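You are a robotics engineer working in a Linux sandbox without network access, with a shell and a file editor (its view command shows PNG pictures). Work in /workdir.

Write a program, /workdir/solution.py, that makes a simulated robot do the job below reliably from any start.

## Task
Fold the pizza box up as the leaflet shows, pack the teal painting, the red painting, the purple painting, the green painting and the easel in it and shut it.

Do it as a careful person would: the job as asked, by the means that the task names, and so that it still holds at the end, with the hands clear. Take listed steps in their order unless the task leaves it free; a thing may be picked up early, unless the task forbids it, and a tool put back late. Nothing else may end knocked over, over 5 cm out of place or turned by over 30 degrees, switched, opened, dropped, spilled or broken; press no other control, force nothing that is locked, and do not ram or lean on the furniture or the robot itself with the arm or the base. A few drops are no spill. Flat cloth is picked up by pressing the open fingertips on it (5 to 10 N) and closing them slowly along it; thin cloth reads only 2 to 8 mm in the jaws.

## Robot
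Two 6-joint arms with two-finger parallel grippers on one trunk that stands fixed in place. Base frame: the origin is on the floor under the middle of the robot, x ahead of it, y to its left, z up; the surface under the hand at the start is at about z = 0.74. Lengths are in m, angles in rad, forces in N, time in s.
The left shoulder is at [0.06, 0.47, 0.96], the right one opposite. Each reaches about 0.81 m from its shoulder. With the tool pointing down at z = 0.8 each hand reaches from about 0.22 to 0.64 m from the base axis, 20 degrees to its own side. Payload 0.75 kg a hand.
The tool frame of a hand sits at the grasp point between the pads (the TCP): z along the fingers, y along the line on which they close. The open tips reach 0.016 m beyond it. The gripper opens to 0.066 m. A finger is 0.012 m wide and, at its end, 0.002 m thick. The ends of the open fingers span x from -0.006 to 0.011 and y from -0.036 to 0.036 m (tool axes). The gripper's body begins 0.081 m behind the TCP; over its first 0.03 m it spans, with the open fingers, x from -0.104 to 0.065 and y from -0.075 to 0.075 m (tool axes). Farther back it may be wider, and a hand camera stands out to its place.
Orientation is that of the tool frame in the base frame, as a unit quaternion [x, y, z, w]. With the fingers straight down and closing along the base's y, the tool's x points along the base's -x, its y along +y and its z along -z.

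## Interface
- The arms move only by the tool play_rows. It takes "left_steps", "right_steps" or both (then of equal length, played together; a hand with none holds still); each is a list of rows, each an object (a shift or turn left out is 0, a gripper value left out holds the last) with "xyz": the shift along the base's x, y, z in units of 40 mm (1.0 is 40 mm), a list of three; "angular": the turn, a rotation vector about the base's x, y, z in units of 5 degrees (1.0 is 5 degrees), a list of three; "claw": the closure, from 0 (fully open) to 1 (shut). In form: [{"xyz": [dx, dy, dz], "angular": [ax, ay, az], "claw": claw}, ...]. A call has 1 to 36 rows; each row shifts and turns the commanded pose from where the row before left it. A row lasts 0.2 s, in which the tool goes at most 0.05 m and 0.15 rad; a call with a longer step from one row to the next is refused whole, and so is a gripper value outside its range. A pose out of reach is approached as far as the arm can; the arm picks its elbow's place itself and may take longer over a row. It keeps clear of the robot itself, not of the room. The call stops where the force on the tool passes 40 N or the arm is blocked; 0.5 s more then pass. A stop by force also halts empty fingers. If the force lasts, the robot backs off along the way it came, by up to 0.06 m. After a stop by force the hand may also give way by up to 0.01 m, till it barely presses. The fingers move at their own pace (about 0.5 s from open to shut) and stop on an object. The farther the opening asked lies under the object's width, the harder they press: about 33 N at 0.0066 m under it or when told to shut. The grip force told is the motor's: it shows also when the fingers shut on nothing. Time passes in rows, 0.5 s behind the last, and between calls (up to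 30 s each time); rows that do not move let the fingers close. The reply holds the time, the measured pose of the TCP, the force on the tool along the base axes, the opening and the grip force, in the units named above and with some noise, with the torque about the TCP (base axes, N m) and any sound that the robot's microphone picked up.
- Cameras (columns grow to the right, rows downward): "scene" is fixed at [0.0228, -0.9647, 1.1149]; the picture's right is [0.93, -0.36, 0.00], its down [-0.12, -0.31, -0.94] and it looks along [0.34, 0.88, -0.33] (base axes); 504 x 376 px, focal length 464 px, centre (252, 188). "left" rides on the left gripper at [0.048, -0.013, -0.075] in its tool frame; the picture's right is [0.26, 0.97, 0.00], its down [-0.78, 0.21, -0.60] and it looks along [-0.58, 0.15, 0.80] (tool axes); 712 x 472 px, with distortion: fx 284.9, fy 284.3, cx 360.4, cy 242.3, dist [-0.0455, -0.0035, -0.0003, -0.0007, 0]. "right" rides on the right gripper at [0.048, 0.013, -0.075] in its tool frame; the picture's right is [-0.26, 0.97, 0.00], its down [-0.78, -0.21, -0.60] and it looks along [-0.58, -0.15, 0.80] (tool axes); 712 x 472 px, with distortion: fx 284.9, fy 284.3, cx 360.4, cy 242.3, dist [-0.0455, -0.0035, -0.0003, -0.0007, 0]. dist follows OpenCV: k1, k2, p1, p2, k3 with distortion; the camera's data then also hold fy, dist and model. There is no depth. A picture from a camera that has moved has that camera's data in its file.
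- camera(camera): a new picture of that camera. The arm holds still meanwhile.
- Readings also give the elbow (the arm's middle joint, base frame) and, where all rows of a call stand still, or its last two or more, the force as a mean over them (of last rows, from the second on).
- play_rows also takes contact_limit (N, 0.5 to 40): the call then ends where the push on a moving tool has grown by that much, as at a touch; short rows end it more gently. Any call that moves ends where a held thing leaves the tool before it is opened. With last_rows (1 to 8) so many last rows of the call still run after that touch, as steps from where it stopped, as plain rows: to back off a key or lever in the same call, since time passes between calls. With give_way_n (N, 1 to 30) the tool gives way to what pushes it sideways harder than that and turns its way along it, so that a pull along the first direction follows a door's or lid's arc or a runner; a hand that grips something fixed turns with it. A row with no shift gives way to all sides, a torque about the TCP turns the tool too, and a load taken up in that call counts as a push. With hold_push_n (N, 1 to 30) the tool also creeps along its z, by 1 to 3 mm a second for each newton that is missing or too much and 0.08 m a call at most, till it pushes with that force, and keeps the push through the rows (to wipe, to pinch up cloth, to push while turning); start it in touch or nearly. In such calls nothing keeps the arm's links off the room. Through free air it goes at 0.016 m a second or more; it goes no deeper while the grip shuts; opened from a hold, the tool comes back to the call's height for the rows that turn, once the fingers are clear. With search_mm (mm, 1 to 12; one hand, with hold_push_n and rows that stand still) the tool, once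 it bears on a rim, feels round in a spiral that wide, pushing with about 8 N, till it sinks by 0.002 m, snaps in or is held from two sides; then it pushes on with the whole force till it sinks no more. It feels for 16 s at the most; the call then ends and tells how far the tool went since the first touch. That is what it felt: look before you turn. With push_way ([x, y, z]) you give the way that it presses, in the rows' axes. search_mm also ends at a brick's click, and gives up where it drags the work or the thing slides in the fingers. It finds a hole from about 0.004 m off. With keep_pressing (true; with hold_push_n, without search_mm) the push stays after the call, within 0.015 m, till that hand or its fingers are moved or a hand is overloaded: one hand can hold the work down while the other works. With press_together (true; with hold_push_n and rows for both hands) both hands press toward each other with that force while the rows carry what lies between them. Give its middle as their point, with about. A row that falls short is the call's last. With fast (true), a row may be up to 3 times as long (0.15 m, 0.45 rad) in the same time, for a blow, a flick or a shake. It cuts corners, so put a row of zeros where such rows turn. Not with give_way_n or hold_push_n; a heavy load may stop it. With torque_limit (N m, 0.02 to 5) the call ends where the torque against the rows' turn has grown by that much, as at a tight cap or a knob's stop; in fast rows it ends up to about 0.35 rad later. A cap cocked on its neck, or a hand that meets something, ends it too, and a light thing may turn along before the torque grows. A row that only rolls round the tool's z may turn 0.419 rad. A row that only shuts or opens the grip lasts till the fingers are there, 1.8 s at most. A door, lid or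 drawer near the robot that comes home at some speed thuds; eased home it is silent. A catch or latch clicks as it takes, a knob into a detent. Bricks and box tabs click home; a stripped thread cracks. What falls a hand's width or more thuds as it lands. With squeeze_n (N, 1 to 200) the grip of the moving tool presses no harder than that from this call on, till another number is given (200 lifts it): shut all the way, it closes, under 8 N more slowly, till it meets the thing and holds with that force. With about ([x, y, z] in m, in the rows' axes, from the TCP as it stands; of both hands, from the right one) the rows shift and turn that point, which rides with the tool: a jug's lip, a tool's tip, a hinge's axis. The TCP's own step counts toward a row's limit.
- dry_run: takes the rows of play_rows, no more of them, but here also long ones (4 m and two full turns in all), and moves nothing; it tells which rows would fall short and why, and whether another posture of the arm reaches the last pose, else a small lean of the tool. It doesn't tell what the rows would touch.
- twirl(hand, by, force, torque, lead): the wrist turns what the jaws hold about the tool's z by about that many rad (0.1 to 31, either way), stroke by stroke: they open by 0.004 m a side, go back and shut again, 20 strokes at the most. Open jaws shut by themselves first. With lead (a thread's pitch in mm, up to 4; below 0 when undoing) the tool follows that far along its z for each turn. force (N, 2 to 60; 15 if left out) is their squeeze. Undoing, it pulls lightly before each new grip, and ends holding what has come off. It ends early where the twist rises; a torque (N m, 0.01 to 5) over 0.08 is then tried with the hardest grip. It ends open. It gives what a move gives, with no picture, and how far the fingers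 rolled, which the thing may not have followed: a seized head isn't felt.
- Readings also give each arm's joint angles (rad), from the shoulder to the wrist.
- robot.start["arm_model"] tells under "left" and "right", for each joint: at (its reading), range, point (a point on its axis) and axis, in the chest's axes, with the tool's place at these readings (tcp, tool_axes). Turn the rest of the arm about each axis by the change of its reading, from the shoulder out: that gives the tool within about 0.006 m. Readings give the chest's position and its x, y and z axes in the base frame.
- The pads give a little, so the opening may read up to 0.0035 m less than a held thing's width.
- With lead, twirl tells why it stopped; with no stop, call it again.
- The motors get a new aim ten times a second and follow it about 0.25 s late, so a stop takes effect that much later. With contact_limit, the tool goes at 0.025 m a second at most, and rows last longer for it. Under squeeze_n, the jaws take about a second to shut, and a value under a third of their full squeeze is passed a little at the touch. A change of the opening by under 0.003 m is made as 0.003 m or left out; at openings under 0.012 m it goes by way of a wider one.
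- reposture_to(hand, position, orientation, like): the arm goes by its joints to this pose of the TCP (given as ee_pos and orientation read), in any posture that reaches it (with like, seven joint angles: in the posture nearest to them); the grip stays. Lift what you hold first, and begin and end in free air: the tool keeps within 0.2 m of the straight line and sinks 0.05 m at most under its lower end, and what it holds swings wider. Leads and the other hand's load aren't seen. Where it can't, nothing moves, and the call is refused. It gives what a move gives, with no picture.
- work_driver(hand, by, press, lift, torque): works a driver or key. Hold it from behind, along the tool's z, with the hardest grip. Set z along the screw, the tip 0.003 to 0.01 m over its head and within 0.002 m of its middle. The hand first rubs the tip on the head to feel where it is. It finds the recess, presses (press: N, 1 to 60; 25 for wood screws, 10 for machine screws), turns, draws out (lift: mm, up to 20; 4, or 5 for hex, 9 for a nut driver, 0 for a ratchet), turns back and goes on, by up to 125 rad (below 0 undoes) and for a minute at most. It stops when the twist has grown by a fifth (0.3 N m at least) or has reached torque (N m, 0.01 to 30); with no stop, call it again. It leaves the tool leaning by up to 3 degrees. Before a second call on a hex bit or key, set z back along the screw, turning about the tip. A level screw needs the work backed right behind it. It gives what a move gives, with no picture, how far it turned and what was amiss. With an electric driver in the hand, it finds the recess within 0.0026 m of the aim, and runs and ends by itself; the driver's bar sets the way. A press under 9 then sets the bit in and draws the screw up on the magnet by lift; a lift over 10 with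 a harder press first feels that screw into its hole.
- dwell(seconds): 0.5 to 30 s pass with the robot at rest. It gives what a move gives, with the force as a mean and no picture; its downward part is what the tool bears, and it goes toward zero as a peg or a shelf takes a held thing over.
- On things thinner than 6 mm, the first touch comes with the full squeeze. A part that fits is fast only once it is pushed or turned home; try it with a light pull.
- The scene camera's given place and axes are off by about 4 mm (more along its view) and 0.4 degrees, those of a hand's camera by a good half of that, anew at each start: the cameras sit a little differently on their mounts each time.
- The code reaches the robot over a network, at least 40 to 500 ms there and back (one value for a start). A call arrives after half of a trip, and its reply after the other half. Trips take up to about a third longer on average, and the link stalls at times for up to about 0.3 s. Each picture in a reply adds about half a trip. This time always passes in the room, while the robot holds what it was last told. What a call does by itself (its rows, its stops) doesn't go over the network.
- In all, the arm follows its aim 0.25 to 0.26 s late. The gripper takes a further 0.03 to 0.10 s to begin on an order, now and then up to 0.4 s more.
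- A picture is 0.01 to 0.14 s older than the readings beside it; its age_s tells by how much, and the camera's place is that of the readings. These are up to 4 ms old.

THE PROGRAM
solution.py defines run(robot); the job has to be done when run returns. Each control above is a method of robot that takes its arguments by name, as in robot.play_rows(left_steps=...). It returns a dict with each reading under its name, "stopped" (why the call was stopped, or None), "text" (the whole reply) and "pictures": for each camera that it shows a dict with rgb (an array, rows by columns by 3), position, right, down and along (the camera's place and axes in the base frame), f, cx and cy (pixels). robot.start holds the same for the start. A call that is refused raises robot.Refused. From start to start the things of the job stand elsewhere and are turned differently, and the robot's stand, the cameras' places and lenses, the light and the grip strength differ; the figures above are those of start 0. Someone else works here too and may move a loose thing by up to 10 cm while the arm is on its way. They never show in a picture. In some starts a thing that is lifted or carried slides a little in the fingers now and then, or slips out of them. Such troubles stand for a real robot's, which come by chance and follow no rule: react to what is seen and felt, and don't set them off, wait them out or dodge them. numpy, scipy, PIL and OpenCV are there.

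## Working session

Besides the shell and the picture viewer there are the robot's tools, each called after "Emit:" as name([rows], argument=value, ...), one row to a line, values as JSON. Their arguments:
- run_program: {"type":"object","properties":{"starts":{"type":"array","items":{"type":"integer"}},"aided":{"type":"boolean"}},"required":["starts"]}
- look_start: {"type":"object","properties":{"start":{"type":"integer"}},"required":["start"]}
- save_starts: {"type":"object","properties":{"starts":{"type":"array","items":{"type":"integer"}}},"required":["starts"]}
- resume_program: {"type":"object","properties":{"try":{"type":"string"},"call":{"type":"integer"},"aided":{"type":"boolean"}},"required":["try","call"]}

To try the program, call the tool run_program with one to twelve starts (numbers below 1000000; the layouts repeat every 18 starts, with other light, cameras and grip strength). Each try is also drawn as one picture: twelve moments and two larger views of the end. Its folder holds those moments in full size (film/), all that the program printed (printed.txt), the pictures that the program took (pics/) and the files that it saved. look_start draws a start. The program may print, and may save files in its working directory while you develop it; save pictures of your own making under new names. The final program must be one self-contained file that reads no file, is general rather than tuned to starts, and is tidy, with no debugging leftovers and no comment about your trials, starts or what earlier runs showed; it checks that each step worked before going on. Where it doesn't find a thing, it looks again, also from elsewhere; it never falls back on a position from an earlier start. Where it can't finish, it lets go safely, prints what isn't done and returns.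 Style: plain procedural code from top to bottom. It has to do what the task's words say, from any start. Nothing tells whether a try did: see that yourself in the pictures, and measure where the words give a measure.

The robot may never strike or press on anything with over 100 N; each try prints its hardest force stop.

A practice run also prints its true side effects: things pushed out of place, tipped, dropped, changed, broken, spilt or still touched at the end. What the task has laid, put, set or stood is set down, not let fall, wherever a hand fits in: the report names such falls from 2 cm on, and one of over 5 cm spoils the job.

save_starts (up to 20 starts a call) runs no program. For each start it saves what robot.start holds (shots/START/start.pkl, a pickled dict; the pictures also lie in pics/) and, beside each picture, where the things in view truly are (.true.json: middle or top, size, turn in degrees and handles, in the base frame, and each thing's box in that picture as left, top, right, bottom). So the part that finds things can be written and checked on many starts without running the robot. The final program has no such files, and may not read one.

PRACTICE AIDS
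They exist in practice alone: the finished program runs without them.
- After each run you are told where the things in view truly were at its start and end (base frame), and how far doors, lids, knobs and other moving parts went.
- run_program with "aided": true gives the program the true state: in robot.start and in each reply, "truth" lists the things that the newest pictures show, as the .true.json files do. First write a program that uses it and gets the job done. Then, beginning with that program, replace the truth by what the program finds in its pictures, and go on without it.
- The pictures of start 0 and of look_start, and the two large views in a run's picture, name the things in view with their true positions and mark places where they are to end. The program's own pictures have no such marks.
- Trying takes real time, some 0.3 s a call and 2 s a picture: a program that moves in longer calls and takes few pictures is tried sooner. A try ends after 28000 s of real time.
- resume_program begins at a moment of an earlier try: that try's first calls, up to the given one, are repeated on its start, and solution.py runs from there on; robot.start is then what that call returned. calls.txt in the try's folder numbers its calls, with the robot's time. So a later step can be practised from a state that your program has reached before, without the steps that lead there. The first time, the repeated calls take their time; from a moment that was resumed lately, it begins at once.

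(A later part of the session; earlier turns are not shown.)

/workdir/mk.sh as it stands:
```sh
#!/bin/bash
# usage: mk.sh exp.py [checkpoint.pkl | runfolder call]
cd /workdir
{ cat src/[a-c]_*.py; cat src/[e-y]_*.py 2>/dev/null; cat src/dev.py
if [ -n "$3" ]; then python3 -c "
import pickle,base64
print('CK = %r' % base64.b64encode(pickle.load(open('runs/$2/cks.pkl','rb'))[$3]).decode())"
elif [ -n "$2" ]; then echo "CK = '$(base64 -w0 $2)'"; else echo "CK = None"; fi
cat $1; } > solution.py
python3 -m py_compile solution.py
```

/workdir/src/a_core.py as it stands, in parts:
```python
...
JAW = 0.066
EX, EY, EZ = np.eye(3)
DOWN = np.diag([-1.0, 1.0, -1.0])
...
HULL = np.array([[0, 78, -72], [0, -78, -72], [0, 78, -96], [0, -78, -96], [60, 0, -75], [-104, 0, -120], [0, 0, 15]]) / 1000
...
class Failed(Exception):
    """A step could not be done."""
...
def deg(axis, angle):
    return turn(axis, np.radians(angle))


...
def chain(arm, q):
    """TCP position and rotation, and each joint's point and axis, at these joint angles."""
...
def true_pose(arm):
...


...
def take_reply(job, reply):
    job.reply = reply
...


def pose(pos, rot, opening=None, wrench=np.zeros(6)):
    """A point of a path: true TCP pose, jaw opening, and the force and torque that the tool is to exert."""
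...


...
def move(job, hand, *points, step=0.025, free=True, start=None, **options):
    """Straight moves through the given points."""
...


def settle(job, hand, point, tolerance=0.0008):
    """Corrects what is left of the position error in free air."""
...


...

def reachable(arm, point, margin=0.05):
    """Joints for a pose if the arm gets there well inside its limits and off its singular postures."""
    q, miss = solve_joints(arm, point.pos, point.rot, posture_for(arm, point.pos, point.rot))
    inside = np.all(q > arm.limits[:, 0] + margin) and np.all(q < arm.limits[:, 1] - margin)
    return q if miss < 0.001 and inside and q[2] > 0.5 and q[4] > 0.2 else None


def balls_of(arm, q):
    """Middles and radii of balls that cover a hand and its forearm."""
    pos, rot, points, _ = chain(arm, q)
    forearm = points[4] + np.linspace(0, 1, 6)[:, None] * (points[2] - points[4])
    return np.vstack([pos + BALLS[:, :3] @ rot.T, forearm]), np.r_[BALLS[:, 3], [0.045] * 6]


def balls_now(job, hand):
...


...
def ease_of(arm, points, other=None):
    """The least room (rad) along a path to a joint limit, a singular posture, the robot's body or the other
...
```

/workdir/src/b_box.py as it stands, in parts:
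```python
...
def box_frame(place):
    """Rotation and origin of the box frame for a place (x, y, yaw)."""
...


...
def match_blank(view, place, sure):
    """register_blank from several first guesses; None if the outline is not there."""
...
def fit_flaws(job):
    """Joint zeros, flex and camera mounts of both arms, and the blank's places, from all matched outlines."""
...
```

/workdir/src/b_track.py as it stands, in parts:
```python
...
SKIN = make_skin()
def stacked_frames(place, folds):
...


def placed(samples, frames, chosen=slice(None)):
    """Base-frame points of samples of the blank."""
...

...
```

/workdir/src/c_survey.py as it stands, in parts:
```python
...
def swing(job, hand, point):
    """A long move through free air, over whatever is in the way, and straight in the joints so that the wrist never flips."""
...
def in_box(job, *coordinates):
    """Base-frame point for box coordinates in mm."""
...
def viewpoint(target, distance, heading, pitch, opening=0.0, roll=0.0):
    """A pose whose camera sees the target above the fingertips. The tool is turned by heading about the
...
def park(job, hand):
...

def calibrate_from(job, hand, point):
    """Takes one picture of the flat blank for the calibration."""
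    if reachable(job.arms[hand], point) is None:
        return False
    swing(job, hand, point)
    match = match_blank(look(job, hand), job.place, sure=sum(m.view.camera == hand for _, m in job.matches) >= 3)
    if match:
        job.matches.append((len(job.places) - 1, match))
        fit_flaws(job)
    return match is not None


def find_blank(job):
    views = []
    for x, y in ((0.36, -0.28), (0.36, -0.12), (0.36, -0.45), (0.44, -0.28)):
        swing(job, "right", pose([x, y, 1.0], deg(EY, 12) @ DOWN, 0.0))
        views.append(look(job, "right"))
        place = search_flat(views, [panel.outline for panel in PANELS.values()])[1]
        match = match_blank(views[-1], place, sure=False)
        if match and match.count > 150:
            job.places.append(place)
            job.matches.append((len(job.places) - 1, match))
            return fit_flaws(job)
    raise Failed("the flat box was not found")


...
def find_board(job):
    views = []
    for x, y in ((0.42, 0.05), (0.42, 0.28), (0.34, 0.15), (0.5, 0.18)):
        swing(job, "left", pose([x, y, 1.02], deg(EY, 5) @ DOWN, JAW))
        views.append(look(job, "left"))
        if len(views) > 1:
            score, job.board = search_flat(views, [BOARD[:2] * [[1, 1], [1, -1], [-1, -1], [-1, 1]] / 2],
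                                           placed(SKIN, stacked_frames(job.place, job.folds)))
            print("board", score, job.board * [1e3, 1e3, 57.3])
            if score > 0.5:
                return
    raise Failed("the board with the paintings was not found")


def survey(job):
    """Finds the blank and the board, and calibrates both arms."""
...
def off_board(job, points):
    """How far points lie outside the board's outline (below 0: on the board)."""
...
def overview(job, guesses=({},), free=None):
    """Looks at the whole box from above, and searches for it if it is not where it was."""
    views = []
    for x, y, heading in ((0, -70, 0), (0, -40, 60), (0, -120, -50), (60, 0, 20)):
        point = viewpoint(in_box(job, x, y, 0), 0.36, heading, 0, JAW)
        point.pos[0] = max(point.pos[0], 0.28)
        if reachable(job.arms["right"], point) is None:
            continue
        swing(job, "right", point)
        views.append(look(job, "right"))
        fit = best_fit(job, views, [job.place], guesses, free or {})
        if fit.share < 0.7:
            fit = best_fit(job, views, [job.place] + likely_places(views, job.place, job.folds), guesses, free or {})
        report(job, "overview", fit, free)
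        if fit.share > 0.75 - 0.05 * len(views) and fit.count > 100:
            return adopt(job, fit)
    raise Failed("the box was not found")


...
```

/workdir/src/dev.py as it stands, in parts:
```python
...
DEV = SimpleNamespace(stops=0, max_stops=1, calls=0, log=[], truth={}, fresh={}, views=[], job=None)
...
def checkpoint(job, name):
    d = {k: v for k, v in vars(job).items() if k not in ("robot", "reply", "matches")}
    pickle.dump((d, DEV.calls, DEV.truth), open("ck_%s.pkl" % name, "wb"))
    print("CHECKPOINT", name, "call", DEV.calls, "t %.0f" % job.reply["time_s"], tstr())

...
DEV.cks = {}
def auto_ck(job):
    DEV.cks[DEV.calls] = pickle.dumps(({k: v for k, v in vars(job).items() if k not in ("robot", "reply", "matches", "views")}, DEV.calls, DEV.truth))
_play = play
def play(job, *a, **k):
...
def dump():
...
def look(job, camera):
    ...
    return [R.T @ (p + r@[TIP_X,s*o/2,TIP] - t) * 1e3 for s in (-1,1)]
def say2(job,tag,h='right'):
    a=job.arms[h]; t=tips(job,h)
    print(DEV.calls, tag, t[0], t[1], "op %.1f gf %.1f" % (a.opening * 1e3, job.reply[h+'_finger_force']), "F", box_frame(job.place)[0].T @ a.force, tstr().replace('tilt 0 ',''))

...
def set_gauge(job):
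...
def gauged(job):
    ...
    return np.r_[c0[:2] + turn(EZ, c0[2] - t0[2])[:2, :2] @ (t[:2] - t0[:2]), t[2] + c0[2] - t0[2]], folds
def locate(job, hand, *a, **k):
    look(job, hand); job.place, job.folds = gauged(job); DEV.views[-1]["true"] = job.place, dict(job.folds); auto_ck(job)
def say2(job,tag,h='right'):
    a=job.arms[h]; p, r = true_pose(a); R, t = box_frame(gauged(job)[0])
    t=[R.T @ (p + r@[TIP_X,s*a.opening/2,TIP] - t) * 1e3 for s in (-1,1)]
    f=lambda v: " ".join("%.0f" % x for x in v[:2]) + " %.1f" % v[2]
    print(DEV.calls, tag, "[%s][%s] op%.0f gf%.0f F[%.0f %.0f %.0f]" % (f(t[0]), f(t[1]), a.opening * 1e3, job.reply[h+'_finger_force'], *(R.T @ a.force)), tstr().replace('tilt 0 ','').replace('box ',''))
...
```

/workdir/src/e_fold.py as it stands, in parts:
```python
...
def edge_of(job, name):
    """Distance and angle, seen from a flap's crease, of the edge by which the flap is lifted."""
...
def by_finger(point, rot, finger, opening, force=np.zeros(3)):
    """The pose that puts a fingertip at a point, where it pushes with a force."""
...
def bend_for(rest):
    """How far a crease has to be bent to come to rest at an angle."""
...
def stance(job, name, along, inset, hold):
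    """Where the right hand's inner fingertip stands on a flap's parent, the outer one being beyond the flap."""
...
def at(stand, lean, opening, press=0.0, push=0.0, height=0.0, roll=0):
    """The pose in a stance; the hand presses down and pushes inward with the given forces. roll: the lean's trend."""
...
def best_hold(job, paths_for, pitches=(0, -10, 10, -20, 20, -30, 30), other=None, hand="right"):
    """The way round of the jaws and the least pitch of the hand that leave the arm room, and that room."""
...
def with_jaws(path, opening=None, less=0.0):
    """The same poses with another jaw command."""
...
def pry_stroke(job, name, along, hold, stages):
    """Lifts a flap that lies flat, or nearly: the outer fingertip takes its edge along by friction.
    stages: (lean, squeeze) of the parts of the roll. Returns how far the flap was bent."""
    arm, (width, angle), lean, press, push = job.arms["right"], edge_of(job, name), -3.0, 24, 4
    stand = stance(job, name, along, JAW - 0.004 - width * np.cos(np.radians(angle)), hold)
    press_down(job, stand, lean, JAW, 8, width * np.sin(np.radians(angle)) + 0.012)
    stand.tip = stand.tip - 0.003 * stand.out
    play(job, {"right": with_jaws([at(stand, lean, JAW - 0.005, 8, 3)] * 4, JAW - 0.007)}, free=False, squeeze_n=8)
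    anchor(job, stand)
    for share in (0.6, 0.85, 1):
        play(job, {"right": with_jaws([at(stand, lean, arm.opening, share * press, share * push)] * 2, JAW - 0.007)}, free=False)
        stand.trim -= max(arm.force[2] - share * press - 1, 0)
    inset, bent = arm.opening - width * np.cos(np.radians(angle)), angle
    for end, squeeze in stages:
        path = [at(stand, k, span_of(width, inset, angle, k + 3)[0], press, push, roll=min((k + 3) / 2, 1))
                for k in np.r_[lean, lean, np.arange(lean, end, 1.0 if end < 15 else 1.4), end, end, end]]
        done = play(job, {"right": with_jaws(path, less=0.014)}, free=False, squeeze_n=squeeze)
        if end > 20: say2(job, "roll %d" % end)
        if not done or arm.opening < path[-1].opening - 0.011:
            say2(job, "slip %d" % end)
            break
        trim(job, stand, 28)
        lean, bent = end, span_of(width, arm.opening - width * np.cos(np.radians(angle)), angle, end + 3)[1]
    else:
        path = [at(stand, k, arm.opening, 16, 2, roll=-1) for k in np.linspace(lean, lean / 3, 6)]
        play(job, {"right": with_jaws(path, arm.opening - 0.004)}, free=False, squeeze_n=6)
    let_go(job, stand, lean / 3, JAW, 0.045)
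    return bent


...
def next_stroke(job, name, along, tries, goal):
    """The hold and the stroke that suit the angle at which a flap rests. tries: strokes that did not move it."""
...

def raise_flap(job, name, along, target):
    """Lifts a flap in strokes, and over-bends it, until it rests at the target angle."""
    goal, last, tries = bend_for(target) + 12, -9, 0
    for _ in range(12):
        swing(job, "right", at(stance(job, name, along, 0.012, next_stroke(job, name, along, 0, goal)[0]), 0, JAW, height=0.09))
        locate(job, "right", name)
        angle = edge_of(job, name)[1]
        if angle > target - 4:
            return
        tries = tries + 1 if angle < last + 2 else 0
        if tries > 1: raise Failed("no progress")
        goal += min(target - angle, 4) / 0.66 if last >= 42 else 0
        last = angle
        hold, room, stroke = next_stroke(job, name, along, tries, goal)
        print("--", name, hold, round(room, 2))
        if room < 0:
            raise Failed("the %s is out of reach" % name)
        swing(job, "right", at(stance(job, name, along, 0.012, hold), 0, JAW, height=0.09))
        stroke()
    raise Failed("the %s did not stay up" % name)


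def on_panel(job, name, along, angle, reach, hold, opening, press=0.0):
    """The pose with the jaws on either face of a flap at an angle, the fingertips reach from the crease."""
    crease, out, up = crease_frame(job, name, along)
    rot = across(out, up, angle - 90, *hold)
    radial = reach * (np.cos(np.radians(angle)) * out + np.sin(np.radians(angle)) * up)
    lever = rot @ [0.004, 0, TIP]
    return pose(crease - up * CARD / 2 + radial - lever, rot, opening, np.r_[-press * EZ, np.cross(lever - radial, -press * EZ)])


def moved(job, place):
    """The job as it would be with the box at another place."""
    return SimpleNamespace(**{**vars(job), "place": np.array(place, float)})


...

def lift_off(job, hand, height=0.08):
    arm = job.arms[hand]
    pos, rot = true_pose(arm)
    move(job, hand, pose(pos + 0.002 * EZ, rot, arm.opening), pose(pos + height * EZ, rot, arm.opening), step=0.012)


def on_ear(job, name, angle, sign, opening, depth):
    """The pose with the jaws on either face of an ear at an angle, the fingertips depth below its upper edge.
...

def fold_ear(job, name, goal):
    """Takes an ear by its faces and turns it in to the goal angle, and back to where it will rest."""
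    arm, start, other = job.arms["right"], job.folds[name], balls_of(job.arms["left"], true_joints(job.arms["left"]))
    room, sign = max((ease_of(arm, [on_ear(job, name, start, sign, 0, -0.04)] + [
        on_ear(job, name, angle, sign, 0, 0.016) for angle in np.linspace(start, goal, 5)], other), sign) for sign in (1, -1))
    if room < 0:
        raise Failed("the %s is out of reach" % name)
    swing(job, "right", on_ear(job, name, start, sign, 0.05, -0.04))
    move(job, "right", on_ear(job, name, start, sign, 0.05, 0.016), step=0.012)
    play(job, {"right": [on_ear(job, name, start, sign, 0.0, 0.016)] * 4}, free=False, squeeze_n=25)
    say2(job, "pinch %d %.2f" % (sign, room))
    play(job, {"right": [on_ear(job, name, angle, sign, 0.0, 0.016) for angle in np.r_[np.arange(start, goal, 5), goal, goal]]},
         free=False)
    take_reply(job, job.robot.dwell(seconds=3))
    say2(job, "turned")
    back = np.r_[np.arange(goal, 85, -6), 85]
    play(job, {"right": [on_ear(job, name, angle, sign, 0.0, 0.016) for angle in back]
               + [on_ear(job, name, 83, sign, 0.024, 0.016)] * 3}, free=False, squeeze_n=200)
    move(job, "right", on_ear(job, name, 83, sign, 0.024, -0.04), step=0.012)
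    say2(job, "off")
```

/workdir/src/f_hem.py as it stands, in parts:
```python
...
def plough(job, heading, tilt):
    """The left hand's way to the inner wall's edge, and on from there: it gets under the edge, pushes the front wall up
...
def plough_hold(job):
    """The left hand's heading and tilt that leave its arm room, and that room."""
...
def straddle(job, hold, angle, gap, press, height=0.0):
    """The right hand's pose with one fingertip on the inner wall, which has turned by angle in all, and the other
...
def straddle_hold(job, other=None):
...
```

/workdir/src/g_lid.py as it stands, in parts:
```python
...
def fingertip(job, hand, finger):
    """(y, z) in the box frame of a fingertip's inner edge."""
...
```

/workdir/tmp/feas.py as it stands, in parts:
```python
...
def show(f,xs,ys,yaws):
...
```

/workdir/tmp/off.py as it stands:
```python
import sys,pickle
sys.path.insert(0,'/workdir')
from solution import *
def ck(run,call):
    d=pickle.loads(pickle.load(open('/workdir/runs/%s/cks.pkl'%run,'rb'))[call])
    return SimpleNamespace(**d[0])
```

```bash
cd /workdir; python3 - <<'EOF'
s=open('src/e_fold.py').read()
old=s[s.index('def raise_flap'):s.index('def on_panel')]
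s=s.replace(old,'''def moved(job, place, **folds):
    """The job as it would be with the box at another place, or folded otherwise."""
    return SimpleNamespace(**{**vars(job), "place": np.array(place, float), "folds": {**job.folds, **folds}})


def flap_room(job, name, along):
    """The arm's room in the worst of the strokes that raise a flap."""
    return min(next_stroke(moved(job, job.place, **{name: angle}), name, along, 0, 0)[1] for angle in (0, 10, 30, 60))


def locate_flap(job, name, along):
    """Measures the box and the angle of a flap from above the place of the next stroke."""
    def hover():
        return at(stance(job, name, along, 0.012, next_stroke(job, name, along, 0, 0)[0]), 0, JAW, height=0.09)

    loose = {side: 2.0 for side in ("far side", "near side") if job.folds[side] > 45 and job.folds["front"] < 45}
    locate(job, hover, [{name: angle} for angle in ((3, 15, 30) if name == "top" else (5, 30, 55, 85))], {**loose, name: 25})
    return edge_of(job, name)[1]


def raise_flap(job, name, along, target, home=None):
    """Lifts a flap in strokes, and over-bends it, until it rests at the target angle.
    home: where to carry the box if the arm has no room."""
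    goal, last, tries, hooks = bend_for(target) + 12, -9, 0, 0
    for _ in range(16):
        angle = locate_flap(job, name, along)
        if angle > target - 4 - 2 * max(hooks - 1, 0) and (hooks or target < 60):
            return
        hold, room, stroke = next_stroke(job, name, along, tries, goal)
        if room < 0.02 and home is not None and np.abs((job.place - home) / [0.008, 0.02, 0.05]).max() > 1:
            carry_box(job, home)
            continue
        tries = tries + 1 if angle < last + 2 else 0
        goal += min(target - angle, 4) / 0.66 if hooks else 0
        hold, room, stroke = next_stroke(job, name, along, tries, goal)
        print("--", name, hold, round(room, 2))
        if room < -0.1:
            raise Failed("the %s is out of reach" % name)
        last, hooks = angle, hooks + (angle >= 42)
        swing(job, "right", at(stance(job, name, along, 0.012, hold), 0, JAW, height=0.09))
        stroke()
    raise Failed("the %s did not stay up" % name)


''')
old=s[s.index('def moved(job, place):'):s.index('def lift_off')]
s=s.replace(old,'''def clear_of_board(job, place, front):
    """A place, moved away from the board until the box is clear of it up to the y of front in the box frame."""
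    place, rim = np.array(place, float), np.array([(x, y, 0) for x in np.linspace(-0.105, 0.105, 22) for y in (front - 0.05, front)])
    while off_board(job, rim @ box_frame(place)[0].T + box_frame(place)[1]).min() < 0:
        place[1] -= 0.002
    return place


def carry_box(job, place):
    """Takes the box by a standing side wall and slides it to a place (x, y, yaw)."""
    name = "far side" if job.folds["far side"] > 60 else "near side"
    width, angle = edge_of(job, name)[0], np.clip(job.folds[name], 75, 95)
    front = placed(SKIN, stacked_frames(np.zeros(3), job.folds))[:, 1].max() + 0.01
    stops = [moved(job, clear_of_board(job, job.place + t * (place - job.place), front)) for t in (0.25, 0.5, 0.75)] + [moved(job, place)]

    def grip(stop, hold, opening, reach=width - 0.02):
        return on_panel(stop, name, -20, angle, reach, hold, opening)

    hold, room = best_hold(job, lambda hold: [grip(job, hold, 0, width + 0.02)] + [grip(stop, hold, 0) for stop in [job] + stops])
    for _ in range(3):
        locate(job, lambda: grip(job, hold, JAW, width + 0.045))
        move(job, "right", grip(job, hold, 0.05, width + 0.015), grip(job, hold, 0.045), step=0.012)
        play(job, {"right": [grip(job, hold, 0.0)] * 8}, free=False, squeeze_n=25)
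        held = job.arms["right"].opening > 0.001
        if held:
            move(job, "right", *[grip(stop, hold, 0.0) for stop in stops], step=0.01, free=False)
            job.place = np.array(place, float)
        move(job, "right", grip(job, hold, 0.04), grip(job, hold, 0.04, width + 0.03), step=0.01, squeeze_n=200)
        if held:
            return
    raise Failed("the box could not be taken by its wall")


def hold_down(job, hand, tip, press, tilts, headings=(0,)):
    """Presses the box to the table with the shut fingertips. The hand leans back, toward its shoulder turned by a heading."""
    def point(tilt, heading, height, force=0):
        away = tip - job.arms[hand].points[1]
        rot = deg(EZ, np.degrees(np.arctan2(away[1], away[0])) + heading) @ deg(EY, -tilt) @ DOWN
        return by_finger(tip + height * EZ, rot, 0, 0.0, -force * EZ)

    hold = max(((tilt, heading) for tilt in tilts for heading in headings),
               key=lambda hold: min(ease_of(job.arms[hand], [point(*hold, 0.06), point(*hold, 0)]), 0.1))
    swing(job, hand, point(*hold, 0.06))
    move(job, hand, point(*hold, 0.005), step=0.012)
    move(job, hand, point(*hold, 0), point(*hold, 0, press), step=0.004, free=False)
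    say2(job, "hold %s" % (hold,), hand)


''')
old=s[s.index('def fold_ear'):]
s=s.replace(old,'''def fold_ear(job, name, goal):
    """Takes an ear by its faces and turns it in to the goal angle, and back to where it will rest. Tells if it was held."""
    arm, start = job.arms["right"], job.folds[name]
    room, sign = max((ease_of(arm, [on_ear(job, name, start, sign, 0, -0.04)] + [
        on_ear(job, name, angle, sign, 0, 0.016) for angle in np.linspace(start, goal, 5)], balls_now(job, "left")), sign)
        for sign in (1, -1))
    print("--", name, sign, round(room, 2))
    if room < -0.3:
        raise Failed("the %s is out of reach" % name)
    swing(job, "right", on_ear(job, name, start, sign, 0.05, -0.04))
    move(job, "right", on_ear(job, name, start, sign, 0.05, 0.016), step=0.012)
    play(job, {"right": [on_ear(job, name, start, sign, 0.0, 0.016)] * 6}, free=False, squeeze_n=25)
    play(job, {"right": [on_ear(job, name, angle, sign, 0.0, 0.016) for angle in np.r_[np.arange(start, goal, 5), goal, goal]]},
         free=False)
    take_reply(job, job.robot.dwell(seconds=3))
    say2(job, "turned")
    held = arm.opening > 0.001
    play(job, {"right": [on_ear(job, name, angle, sign, 0.0, 0.016) for angle in np.r_[np.arange(goal, 85, -6), 85]]
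               + [on_ear(job, name, 83, sign, 0.024, 0.016)] * 3}, free=False, squeeze_n=200)
    move(job, "right", on_ear(job, name, 83, sign, 0.024, -0.04), step=0.012)
    job.folds[name] = 84.0 if held else start
    return held


def folding_place(job):
    return clear_of_board(job, (0.398, -0.25, np.radians(-3)), 0.222)


def near_place(job, place):
    return np.abs((job.place - place) / [0.012, 0.015, 0.07]).max() < 1


def fold_sides(job):
    """Both side walls up. The first is folded where the blank lies; by it the box is carried to a better place."""
    first, along = max(((name, along) for along in (0, 40, -40) for name in ("far side", "near side")),
                       key=lambda choice: min(flap_room(job, *choice), 0.15) - abs(choice[1]) / 800)
    raise_flap(job, first, along, 80)
    if not near_place(job, folding_place(job)):
        carry_box(job, folding_place(job))
    raise_flap(job, "near side" if first == "far side" else "far side", 0, 80, folding_place(job))


def fold_ears(job):
    """All four ears in, while the left hand holds the blank down."""
    if not near_place(job, folding_place(job)):
        carry_box(job, folding_place(job))
    for names, tip, heading in ((("far front ear", "far back ear", "near back ear"), (-50, 172), 0), (("near front ear",), (72, 182), -15)):
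        for _ in range(3):
            todo = [name for name in names if job.folds[name] < 70]
            if not todo:
                break
            overview(job, free={"far side": 2, "near side": 2, **{name: 10 for name in todo}})
            park(job, "right")
            hold_down(job, "left", in_box(job, *tip, 3), 15, (30, 35, 40, 43), (heading, heading / 2))
            for name in todo:
                fold_ear(job, name, 145)
            lift_off(job, "left")
            park(job, "left")
        if any(job.folds[name] < 70 for name in names):
            raise Failed("an ear could not be folded in")
''')
s=s.replace('''        if end > 20: say2(job, "roll %d" % end)
''','')
open('src/e_fold.py','w').write(s)

s=open('src/f_hem.py').read()
s+='''

def lay_over(job):
    """While the right hand holds the floor down, the left one lays the inner wall over the ears and keeps it there.
    Tells if its fingertips have come to rest on that wall."""
    hold, room = plough_hold(job)
    print("plough", hold, room)
    way, path = plough(job, *hold)
    hold_down(job, "right", in_box(job, -35, -30, 3), 22, (20,))
    swing(job, "left", way[0])
    move(job, "left", *way[1:], step=0.012)
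    settle(job, "left", way[-1])
    say2(job, "start", "left")
    play(job, {"left": path}, free=False)
    say2(job, "over", "left")
    lift_off(job, "right", 0.09)
    return fingertip(job, "left", 0)[1] > 0.048


def squeeze_wall(job):
    """The right hand takes the inner wall over from the left, and draws it against the front wall."""
    def turning(first, last, gaps, press):
        return {"right": [straddle(job, hold, angle, np.interp(angle, [first, last - 5], gaps), min(angle - 185, press))
                          for angle in np.r_[np.arange(first, last, 3), last, last]]}

    hold, room = straddle_hold(job, balls_now(job, "left"))
    print("straddle", hold, room)
    swing(job, "right", straddle(job, hold, 190, 0.012, 0, 0.04))
    move(job, "right", straddle(job, hold, 190, 0.012, 0, 0.008), step=0.012)
    play(job, turning(190, 211, (0.01, 0), 8), free=False, squeeze_n=25)
    say2(job, "211")
    pos, rot = true_pose(job.arms["left"])
    move(job, "left", pose(pos + 0.01 * EZ, rot, 0), pose(pos + 0.02 * EZ - 0.06 * rot[:, 2], rot, 0), step=0.012)
    play(job, turning(211, 271, (-0.002, -0.002), 8), free=False)
    play(job, {"right": with_jaws([straddle(job, hold, 270, 0, 8)] * 5, 0)}, free=False, squeeze_n=200)
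    say2(job, "shut")
    pos, rot = true_pose(job.arms["right"])
    play(job, {"right": [pose(pos, rot, opening) for opening in (0.014, 0.02, 0.03, 0.045, 0.045)]}, free=False)
    lift_off(job, "right")


def press_tabs(job, along):
    """Presses on the top of the front wall, so that the tabs go into their slots. Tells if a click was heard."""
    def point(height, force=0):
        rot = box_frame(job.place)[0] @ deg(EY, -15) @ deg(EZ, 90) @ DOWN
        return by_finger(in_box(job, along, 86, 52) + height * EZ, rot, 0, 0.0, -force * EZ)

    swing(job, "right", point(0.04))
    move(job, "right", point(0.006), step=0.012)
    settle(job, "right", point(0.006))
    heard = False
    for force in (10, 19, 26):
        done = move(job, "right", point(0, force), step=0.004, free=False)
        say2(job, "tabs %d" % force)
        heard |= "click" in job.reply["text"]
        if not done or job.arms["right"].force[2] > 28:
            break
    lift_off(job, "right", 0.05)
    return heard


def locate_front(job):
    """Measures the box, and whether its front wall stands, has sprung back or still lies."""
    def hover():
        return at(stance(job, "front", 0, 0.0, straddle_hold(job)[0]), 0, JAW, height=0.11)

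    guesses = [dict(front=90, top=85, inner=95), dict(front=60, top=55, inner=40), dict(front=35, top=35, inner=15),
               dict(front=0, top=30, inner=5)]
    locate(job, hover, guesses, dict(front=10, top=8, inner=8))


def fold_front(job):
    """The front wall up, and its top and the inner wall rolled over the ears until the tabs sit in their slots."""
    raise_flap(job, "top", 0, 29, folding_place(job))
    checkpoint(job, "top")
    carry_box(job, clear_of_board(job, (0.372, -0.235, 0), 0.191))
    locate_flap(job, "top", 0)
    if not lay_over(job):
        raise Failed("the front wall did not come up")
    job.folds.update({"front": 90.0, "top": 55.0, "inner": 35.0})
    squeeze_wall(job)
    job.folds.update({name: 89.5 for name in ("front", "top", "inner", "far side", "near side", "far front ear", "near front ear")})
    park(job, "left")
    locate_front(job)
    if job.folds["front"] < 78:
        raise Failed("the front wall sprang back")
    job.folds.update(front=89.5, top=89.5, inner=90.0)
    if not any(press_tabs(job, along) for along in (0, 50, -50)):
        raise Failed("the tabs did not click into their slots")
'''
open('src/f_hem.py','w').write(s)

s=open('src/dev.py').read()
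old=s[s.index('def locate(job, hand'):s.index("def say2(job,tag,h='right'):\n    a=job.arms[h]; p, r")]
s=s.replace(old,'''def report(job, tag, fit, free):
    if "pizza box" not in DEV.truth or not hasattr(job, "gauge"):
        print(DEV.calls, tag, fit.place * [1e3, 1e3, 57.3], "n%d s%.2f" % (fit.count, fit.share), {k: round(fit.folds[k]) for k in free or {}}); return
    place, folds = gauged(job); DEV.views[-1]["true"] = place, folds
    print(DEV.calls, tag, "%.0f %.0f y%.0f" % tuple(fit.place * [1e3, 1e3, 57.3]), "err", (fit.place - place) * [1e3, 1e3, 57.3], "n%d s%.2f d%.1f" % (fit.count, fit.share, fit.doubt[:2].max() * 1e3),
          " ".join("%s %.0f/%.0f" % ("".join(w[0] for w in k.split()), fit.folds[k], folds[k]) for k in free or {}))
''')
s=s.replace('''    a=job.arms[h]; p, r = true_pose(a); R, t = box_frame(gauged(job)[0])''','''    a=job.arms[h]; p, r = true_pose(a); R, t = box_frame(gauged(job)[0] if "pizza box" in DEV.truth and hasattr(job, "gauge") else job.place)''')
s=s.replace('''    pickle.dump((d, DEV.calls, DEV.truth), open("ck_%s.pkl" % name, "wb"))
''','''    auto_ck(job)
''').replace('''    d = {k: v for k, v in vars(job).items() if k not in ("robot", "reply", "matches")}
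''','')
open('src/dev.py','w').write(s)
EOF
cat > dev/y1.py <<'EOF'
def experiment(job):
    DEV.max_stops=6; t0=time.time()
    survey(job); look(job,'scene'); set_gauge(job); checkpoint(job,'cal')
    print('gauge',(job.gauge[1]-job.gauge[0])*[1e3,1e3,57.3],'matches',[m.view.camera[0] for _,m in job.matches],'cpu %.0f'%time.process_time(), DEV.truth.get('mini painting board'))
    fold_sides(job); checkpoint(job,'sides')
    fold_ears(job); checkpoint(job,'ears')
    fold_front(job); checkpoint(job,'front')
EOF
./mk.sh dev/y1.py
```

```text
(no output)
```

Emit:
run_program(starts=[0,6,11], aided=true)

```text
start 0: the program ran to its end; ended at 41 s after 18 calls; force stops 0; side effects: none; picture: runs/080_start0/film.png
truly, at the start (base frame, m): pizza box middle [0.319, -0.186, 0.741], turned 158.0 degrees; teal painting middle [0.472, 0.347, 0.757], turned 159.0 degrees; pizza box inside top [0.319, -0.187, 0.743], turned 158.0 degrees; red painting middle [0.388, 0.38, 0.757], turned 160.0 degrees; purple painting middle [0.438, 0.259, 0.757], turned 157.0 degrees; green painting middle [0.354, 0.291, 0.757], turned 161.0 degrees; easel middle [0.362, 0.186, 0.758], turned 159.0 degrees; pizza box right front ear middle [0.251, -0.032, 0.741], turned to -0.0 degrees (shut 90.0, open 0.0); pizza box inner wall middle [0.382, -0.028, 0.741], turned to 0.0 degrees (shut 90.0, open 0.0); pizza box wall top middle [0.372, -0.053, 0.741], turned to -0.0 degrees (shut 90.0, open 0.0); pizza box front wall middle [0.362, -0.078, 0.741], turned to -0.0 degrees (shut 90.0, open 0.0); pizza box right side middle [0.207, -0.141, 0.741], turned to 0.0 degrees (shut 90.0, open 0.0); pizza box left front ear middle [0.475, -0.122, 0.741], turned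 to -0.0 degrees (shut 90.0, open 0.0); mini painting board middle [0.396, 0.275, 0.744], turned 159.0 degrees; pizza box left side middle [0.431, -0.231, 0.741], turned to 0.0 degrees (shut 90.0, open 0.0); pizza box right back ear middle [0.165, -0.248, 0.741], turned to 0.0 degrees (shut 90.0, open 0.0)
truly, at the end (base frame, m): pizza box middle [0.319, -0.186, 0.741], turned 158.0 degrees; teal painting middle [0.472, 0.347, 0.757], turned 159.0 degrees; pizza box inside top [0.319, -0.187, 0.743], turned 158.0 degrees; red painting middle [0.388, 0.38, 0.757], turned 160.0 degrees; purple painting middle [0.438, 0.259, 0.757], turned 157.0 degrees; green painting middle [0.354, 0.291, 0.757], turned 161.0 degrees; easel middle [0.362, 0.186, 0.758], turned 159.0 degrees; pizza box lid middle [0.235, -0.396, 0.741], turned to 0.0 degrees (shut 90.0, open 0.0); pizza box right lid wing middle [0.131, -0.358, 0.741], turned to 0.0 degrees (shut 90.0, open 0.0); pizza box lid flap middle [0.196, -0.494, 0.741], turned to 0.0 degrees (shut 90.0, open 0.0); pizza box back wall middle [0.276, -0.293, 0.741], turned to -0.0 degrees (shut 90.0, open 0.0); pizza box left lid wing middle [0.337, -0.44, 0.741], turned to 0.0 degrees (shut 90.0, open 0.0); pizza box left back ear middle [0.388, -0.338, 0.741], turned to 0.0 degrees (shut 90.0, open 0.0); pizza box right side middle [0.207, -0.141, 0.741], turned to 0.0 degrees (shut 90.0, open 0.0); pizza box left side middle [0.431, -0.231, 0.741], turned to 0.0 degrees (shut 90.0, open 0.0); mini painting board middle [0.396, 0.275, 0.744], turned 159.0 degrees
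truly, parts that move: pizza box right front ear turns from 90 (shut) to 0 (open) degrees: -0 at the start, -0 to -0 on the way, -0 at the end; pizza box inner wall turns from 90 (shut) to 0 (open) degrees: 0 at the start, 0 to 0 on the way, 0 at the end; pizza box wall top turns from 90 (shut) to 0 (open) degrees: -0 at the start, -0 to -0 on the way, -0 at the end; pizza box front wall turns from 90 (shut) to 0 (open) degrees: -0 at the start, -0 to -0 on the way, -0 at the end; pizza box right side turns from 90 (shut) to 0 (open) degrees: 0 at the start, 0 to 0 on the way, 0 at the end; pizza box left front ear turns from 90 (shut) to 0 (open) degrees: -0 at the start, -0 to -0 on the way, -0 at the end; pizza box left side turns from 90 (shut) to 0 (open) degrees: 0 at the start, 0 to 0 on the way, 0 at the end; pizza box right back ear turns from 90 (shut) to 0 (open) degrees: 0 at the start, 0 to 0 on the way, 0 at the end
  TXT 18 right hand out of reach, approached as far as the arm can: row 8 (row 8: the arm would meet the robot's body; short by 0.003 m and 0.105 rad)
FAILED the right arm was stopped on its way

start 6: the program ran to its end; ended at 88 s after 36 calls; force stops 0; side effects: none; picture: runs/080_start6/film.png
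truly, at the start (base frame, m): pizza box middle [0.419, -0.271, 0.741], turned 162.0 degrees; teal painting middle [0.296, 0.081, 0.757], turned -73.0 degrees; pizza box inside top [0.418, -0.273, 0.743], turned 162.0 degrees; red painting middle [0.322, -0.005, 0.757], turned -73.0 degrees; purple painting middle [0.387, 0.108, 0.757], turned -75.0 degrees; green painting middle [0.413, 0.022, 0.757], turned -71.0 degrees; easel middle [0.491, 0.092, 0.758], turned -73.0 degrees; pizza box right front ear middle [0.341, -0.122, 0.741], turned to -0.0 degrees (shut 90.0, open 0.0); pizza box right side middle [0.304, -0.234, 0.741], turned to 0.0 degrees (shut 90.0, open 0.0); pizza box front wall middle [0.455, -0.161, 0.741], turned to -0.0 degrees (shut 90.0, open 0.0); pizza box wall top middle [0.463, -0.135, 0.741], turned to -0.0 degrees (shut 90.0, open 0.0); pizza box inner wall middle [0.472, -0.109, 0.741], turned to 0.0 degrees (shut 90.0, open 0.0); pizza box right back ear middle [0.269, -0.343, 0.741], turned to 0.0 degrees (shut 90.0, open 0.0); mini painting board middle [0.4, 0.065, 0.744], turned -73.0 degrees; pizza box back wall middle [0.383, -0.381, 0.741], turned to -0.0 degrees (shut 90.0, open 0.0); pizza box left front ear middle [0.57, -0.197, 0.741], turned to -0.0 degrees (shut 90.0, open 0.0)
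truly, at the end (base frame, m): pizza box middle [0.419, -0.271, 0.741], turned 162.0 degrees; teal painting middle [0.296, 0.081, 0.757], turned -73.0 degrees; pizza box inside top [0.418, -0.273, 0.743], turned 162.0 degrees; red painting middle [0.322, -0.005, 0.757], turned -73.0 degrees; purple painting middle [0.387, 0.108, 0.757], turned -75.0 degrees; green painting middle [0.413, 0.022, 0.757], turned -71.0 degrees; easel middle [0.491, 0.092, 0.758], turned -73.0 degrees; mini painting board middle [0.4, 0.065, 0.744], turned -73.0 degrees; pizza box inner wall middle [0.472, -0.109, 0.741], turned to 0.0 degrees (shut 90.0, open 0.0); pizza box wall top middle [0.463, -0.135, 0.741], turned to -0.0 degrees (shut 90.0, open 0.0); pizza box right front ear middle [0.341, -0.122, 0.741], turned to -0.0 degrees (shut 90.0, open 0.0); pizza box front wall middle [0.455, -0.161, 0.741], turned to -0.0 degrees (shut 90.0, open 0.0); pizza box left front ear middle [0.57, -0.197, 0.741], turned to -0.0 degrees (shut 90.0, open 0.0); pizza box lid middle [0.349, -0.486, 0.741], turned to 0.0 degrees (shut 90.0, open 0.0); pizza box back wall middle [0.383, -0.381, 0.741], turned to -0.0 degrees (shut 90.0, open 0.0); pizza box right side middle [0.304, -0.234, 0.741], turned to 0.0 degrees (shut 90.0, open 0.0)
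truly, parts that move: pizza box right front ear turns from 90 (shut) to 0 (open) degrees: -0 at the start, -0 to -0 on the way, -0 at the end; pizza box right side turns from 90 (shut) to 0 (open) degrees: 0 at the start, 0 to 0 on the way, 0 at the end; pizza box front wall turns from 90 (shut) to 0 (open) degrees: -0 at the start, -0 to -0 on the way, -0 at the end; pizza box wall top turns from 90 (shut) to 0 (open) degrees: -0 at the start, -0 to -0 on the way, -0 at the end; pizza box inner wall turns from 90 (shut) to 0 (open) degrees: 0 at the start, 0 to 0 on the way, 0 at the end; pizza box right back ear turns from 90 (shut) to 0 (open) degrees: 0 at the start, 0 to 0 on the way, 0 at the end; pizza box back wall turns from 90 (shut) to 0 (open) degrees: -0 at the start, -0 to -0 on the way, -0 at the end; pizza box left front ear turns from 90 (shut) to 0 (open) degrees: -0 at the start, -0 to -0 on the way, -0 at the end
FAILED the left arm cannot reach [0.4 0.1 1. ]

start 11: the program ran to its end; ended at 66 s after 30 calls; force stops 0; side effects: none; picture: runs/080_start11/film.png
truly, at the start (base frame, m): pizza box middle [0.449, -0.374, 0.741], turned -179.0 degrees; teal painting middle [0.337, 0.09, 0.757], turned -61.0 degrees; pizza box inside top [0.449, -0.376, 0.743], turned -179.0 degrees; red painting middle [0.381, 0.011, 0.757], turned -60.0 degrees; purple painting middle [0.419, 0.137, 0.757], turned -62.0 degrees; green painting middle [0.464, 0.058, 0.757], turned -58.0 degrees; easel middle [0.524, 0.144, 0.758], turned -61.0 degrees; mini painting board middle [0.442, 0.097, 0.744], turned -61.0 degrees; pizza box right front ear middle [0.327, -0.259, 0.741], turned to -0.0 degrees (shut 90.0, open 0.0);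 pizza box inner wall middle [0.446, -0.204, 0.741], turned to 0.0 degrees (shut 90.0, open 0.0); pizza box wall top middle [0.447, -0.231, 0.741], turned to -0.0 degrees (shut 90.0, open 0.0); pizza box front wall middle [0.447, -0.259, 0.741], turned to -0.0 degrees (shut 90.0, open 0.0); pizza box right side middle [0.328, -0.376, 0.741], turned to 0.0 degrees (shut 90.0, open 0.0); pizza box left front ear middle [0.568, -0.255, 0.741], turned to -0.0 degrees (shut 90.0, open 0.0); pizza box left side middle [0.57, -0.373, 0.741], turned to 0.0 degrees (shut 90.0, open 0.0); pizza box right back ear middle [0.33, -0.492, 0.741], turned to 0.0 degrees (shut 90.0, open 0.0)
truly, at the end (base frame, m): pizza box middle [0.449, -0.374, 0.741], turned -179.0 degrees; teal painting middle [0.337, 0.09, 0.757], turned -61.0 degrees; pizza box inside top [0.449, -0.376, 0.743], turned -179.0 degrees; red painting middle [0.381, 0.011, 0.757], turned -60.0 degrees; purple painting middle [0.419, 0.137, 0.757], turned -62.0 degrees; green painting middle [0.464, 0.058, 0.757], turned -58.0 degrees; easel middle [0.524, 0.144, 0.758], turned -61.0 degrees; pizza box inner wall middle [0.446, -0.204, 0.741], turned to 0.0 degrees (shut 90.0, open 0.0); pizza box wall top middle [0.447, -0.231, 0.741], turned to -0.0 degrees (shut 90.0, open 0.0); pizza box front wall middle [0.447, -0.259, 0.741], turned to -0.0 degrees (shut 90.0, open 0.0); pizza box right front ear middle [0.327, -0.259, 0.741], turned to -0.0 degrees (shut 90.0, open 0.0); mini painting board middle [0.442, 0.097, 0.744], turned -61.0 degrees; pizza box right side middle [0.328, -0.376, 0.741], turned to 0.0 degrees (shut 90.0, open 0.0); pizza box left front ear middle [0.568, -0.255, 0.741], turned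 to -0.0 degrees (shut 90.0, open 0.0); pizza box right back ear middle [0.33, -0.492, 0.741], turned to 0.0 degrees (shut 90.0, open 0.0); pizza box back wall middle [0.451, -0.49, 0.741], turned to -0.0 degrees (shut 90.0, open 0.0)
truly, parts that move: pizza box right front ear turns from 90 (shut) to 0 (open) degrees: -0 at the start, -0 to -0 on the way, -0 at the end; pizza box inner wall turns from 90 (shut) to 0 (open) degrees: 0 at the start, 0 to 0 on the way, 0 at the end; pizza box wall top turns from 90 (shut) to 0 (open) degrees: -0 at the start, -0 to -0 on the way, -0 at the end; pizza box front wall turns from 90 (shut) to 0 (open) degrees: -0 at the start, -0 to -0 on the way, -0 at the end; pizza box right side turns from 90 (shut) to 0 (open) degrees: 0 at the start, 0 to 0 on the way, 0 at the end; pizza box left front ear turns from 90 (shut) to 0 (open) degrees: -0 at the start, -0 to -0 on the way, -0 at the end; pizza box left side turns from 90 (shut) to 0 (open) degrees: 0 at the start, 0 to 0 on the way, 0 at the end; pizza box right back ear turns from 90 (shut) to 0 (open) degrees: 0 at the start, 0 to 0 on the way, 0 at the end
FAILED the left arm cannot reach [0.4 0.1 1. ]
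```

```bash
cd /workdir; cat > tmp/t5.py <<'EOF'
import sys; sys.path.insert(0,'/workdir/tmp')
from off import *
np.set_printoptions(precision=3)
for c in (14,16,18):
    j=ck('080_start0',c); a=j.arms['right']; print(c,true_pose(a)[0],true_pose(a)[1][:,2],true_pose(a)[1][:,0],np.degrees(a.q), (true_pose(a)[0]+HULL@true_pose(a)[1].T)[:,0].min(), chain(a,a.q)[2][4])
R,t=box_frame(j.place)
for x, y, distance, heading, pitch, roll in ((0, -40, 0.30, 60, 0, 0), (0, 60, 0.24, 100, 15, 0), (0, 100, 0.22, 40, 10, 20),(0, 80, 0.22, 0, 25, 0), (0, 20, 0.24, -20, -15, -20), (0, -120, 0.24, -80, 10, 0),(0, -220, 0.22, -120, -10, 0), (0, -200, 0.24, -30, 10, 20), (0, 0, 0.26, 150, -15, 0)):
    p=viewpoint(in_box(j,x,y,0),distance,heading,pitch,roll=roll); print(p.pos,reachable(a,p) is not None,ease_of(a,[p]))
EOF
python3 tmp/t5.py
```

```text
14 [ 0.271 -0.24   0.888] [ 0.026 -0.171 -0.985] [-0.167  0.971 -0.173] [ 52.033   5.176 119.479 -12.307  64.625 138.215] 0.1918721030259436 [ 0.265 -0.207  1.083]
16 [ 0.259 -0.394  0.877] [ 0.087  0.149 -0.985] [0.492 0.853 0.173] [ 14.182 -23.974 153.13    6.21   44.197 130.023] 0.18339984789739777 [ 0.22  -0.429  1.069]
18 [ 0.224 -0.393  0.883] [ 0.213  0.174 -0.961] [-0.362  0.928  0.087] [ 19.224 -39.008 162.468   4.15   41.685  85.97 ] 0.13252892402219946 [ 0.161 -0.434  1.065]
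[ 0.297 -0.256  0.951] True 0.5
[ 0.36  -0.187  0.882] True 0.5
[ 0.361 -0.147  0.862] True 0.5
[ 0.282 -0.105  0.854] True 0.2199333918956481
[ 0.368 -0.118  0.886] True 0.4072877862541868
[ 0.284 -0.246  0.887] True 0.39109373819496196
[ 0.259 -0.395  0.876] True -0.036151378604049045
[ 0.199 -0.393  0.878] True -1.2060904829132855
[ 0.317 -0.174  0.915] True 0.3650326584707775
```

```bash
cd /workdir; python3 - <<'EOF'
s=open('src/c_survey.py').read()
old=s[s.index('def calibrate_from'):s.index('def find_blank')]
s=s.replace(old,'''def view_from(job, hand, point):
    """Takes a picture from a viewpoint, which is drawn toward the middle of the arm's reach as far as need be."""
    arm = job.arms[hand]
    middle = np.array([0.4, 0.5 * arm.points[1][1], point.pos[2]])
    options = [pose(point.pos + share * (middle - point.pos), point.rot, point.opening) for share in np.linspace(0, 1, 21)]
    swing(job, hand, max(options, key=lambda option: min(ease_of(arm, [option]), 0.1)))
    return look(job, hand)


def calibrate_from(job, hand, point):
    """Takes one picture of the flat blank for the calibration."""
    if ease_of(job.arms[hand], [point]) < -1.04:
        return False
    match = match_blank(view_from(job, hand, point), job.place, sure=sum(m.view.camera == hand for _, m in job.matches) >= 3)
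    if match:
        job.matches.append((len(job.places) - 1, match))
        fit_flaws(job)
    return match is not None


''')
s=s.replace('''        swing(job, "right", pose([x, y, 1.0], deg(EY, 12) @ DOWN, 0.0))
        views.append(look(job, "right"))
''','''        views.append(view_from(job, "right", pose([x, y, 1.0], deg(EY, 12) @ DOWN, 0.0)))
''')
s=s.replace('''        swing(job, "left", pose([x, y, 1.02], deg(EY, 5) @ DOWN, JAW))
        views.append(look(job, "left"))
''','''        views.append(view_from(job, "left", pose([x, y, 1.0], DOWN, JAW)))
''')
s=s.replace('((0.42, 0.05), (0.42, 0.28), (0.34, 0.15), (0.5, 0.18))','((0.37, 0.05), (0.42, 0.28), (0.3, 0.15), (0.5, 0.18))')
s=s.replace('''        point = viewpoint(in_box(job, x, y, 0), 0.36, heading, 0, JAW)
        point.pos[0] = max(point.pos[0], 0.28)
        if reachable(job.arms["right"], point) is None:
            continue
        swing(job, "right", point)
        views.append(look(job, "right"))
''','''        views.append(view_from(job, "right", viewpoint(in_box(job, x, y, 0), 0.36, heading, 0, JAW)))
''')
open('src/c_survey.py','w').write(s)
s=open('src/a_core.py').read()
s=s.replace(s[s.index('def reachable'):s.index('def balls_of')],'')
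open('src/a_core.py','w').write(s)
EOF
./mk.sh dev/y1.py; cat > show.sh <<'EOF'
#!/bin/bash
# usage: show.sh RUN [pattern]
for d in /workdir/runs/$1_*; do echo "## $d"; grep -E "${2:-.}" $d/printed.txt | cut -c1-${3:-170}; done
EOF
chmod +x show.sh
```

```text
(no output)
```

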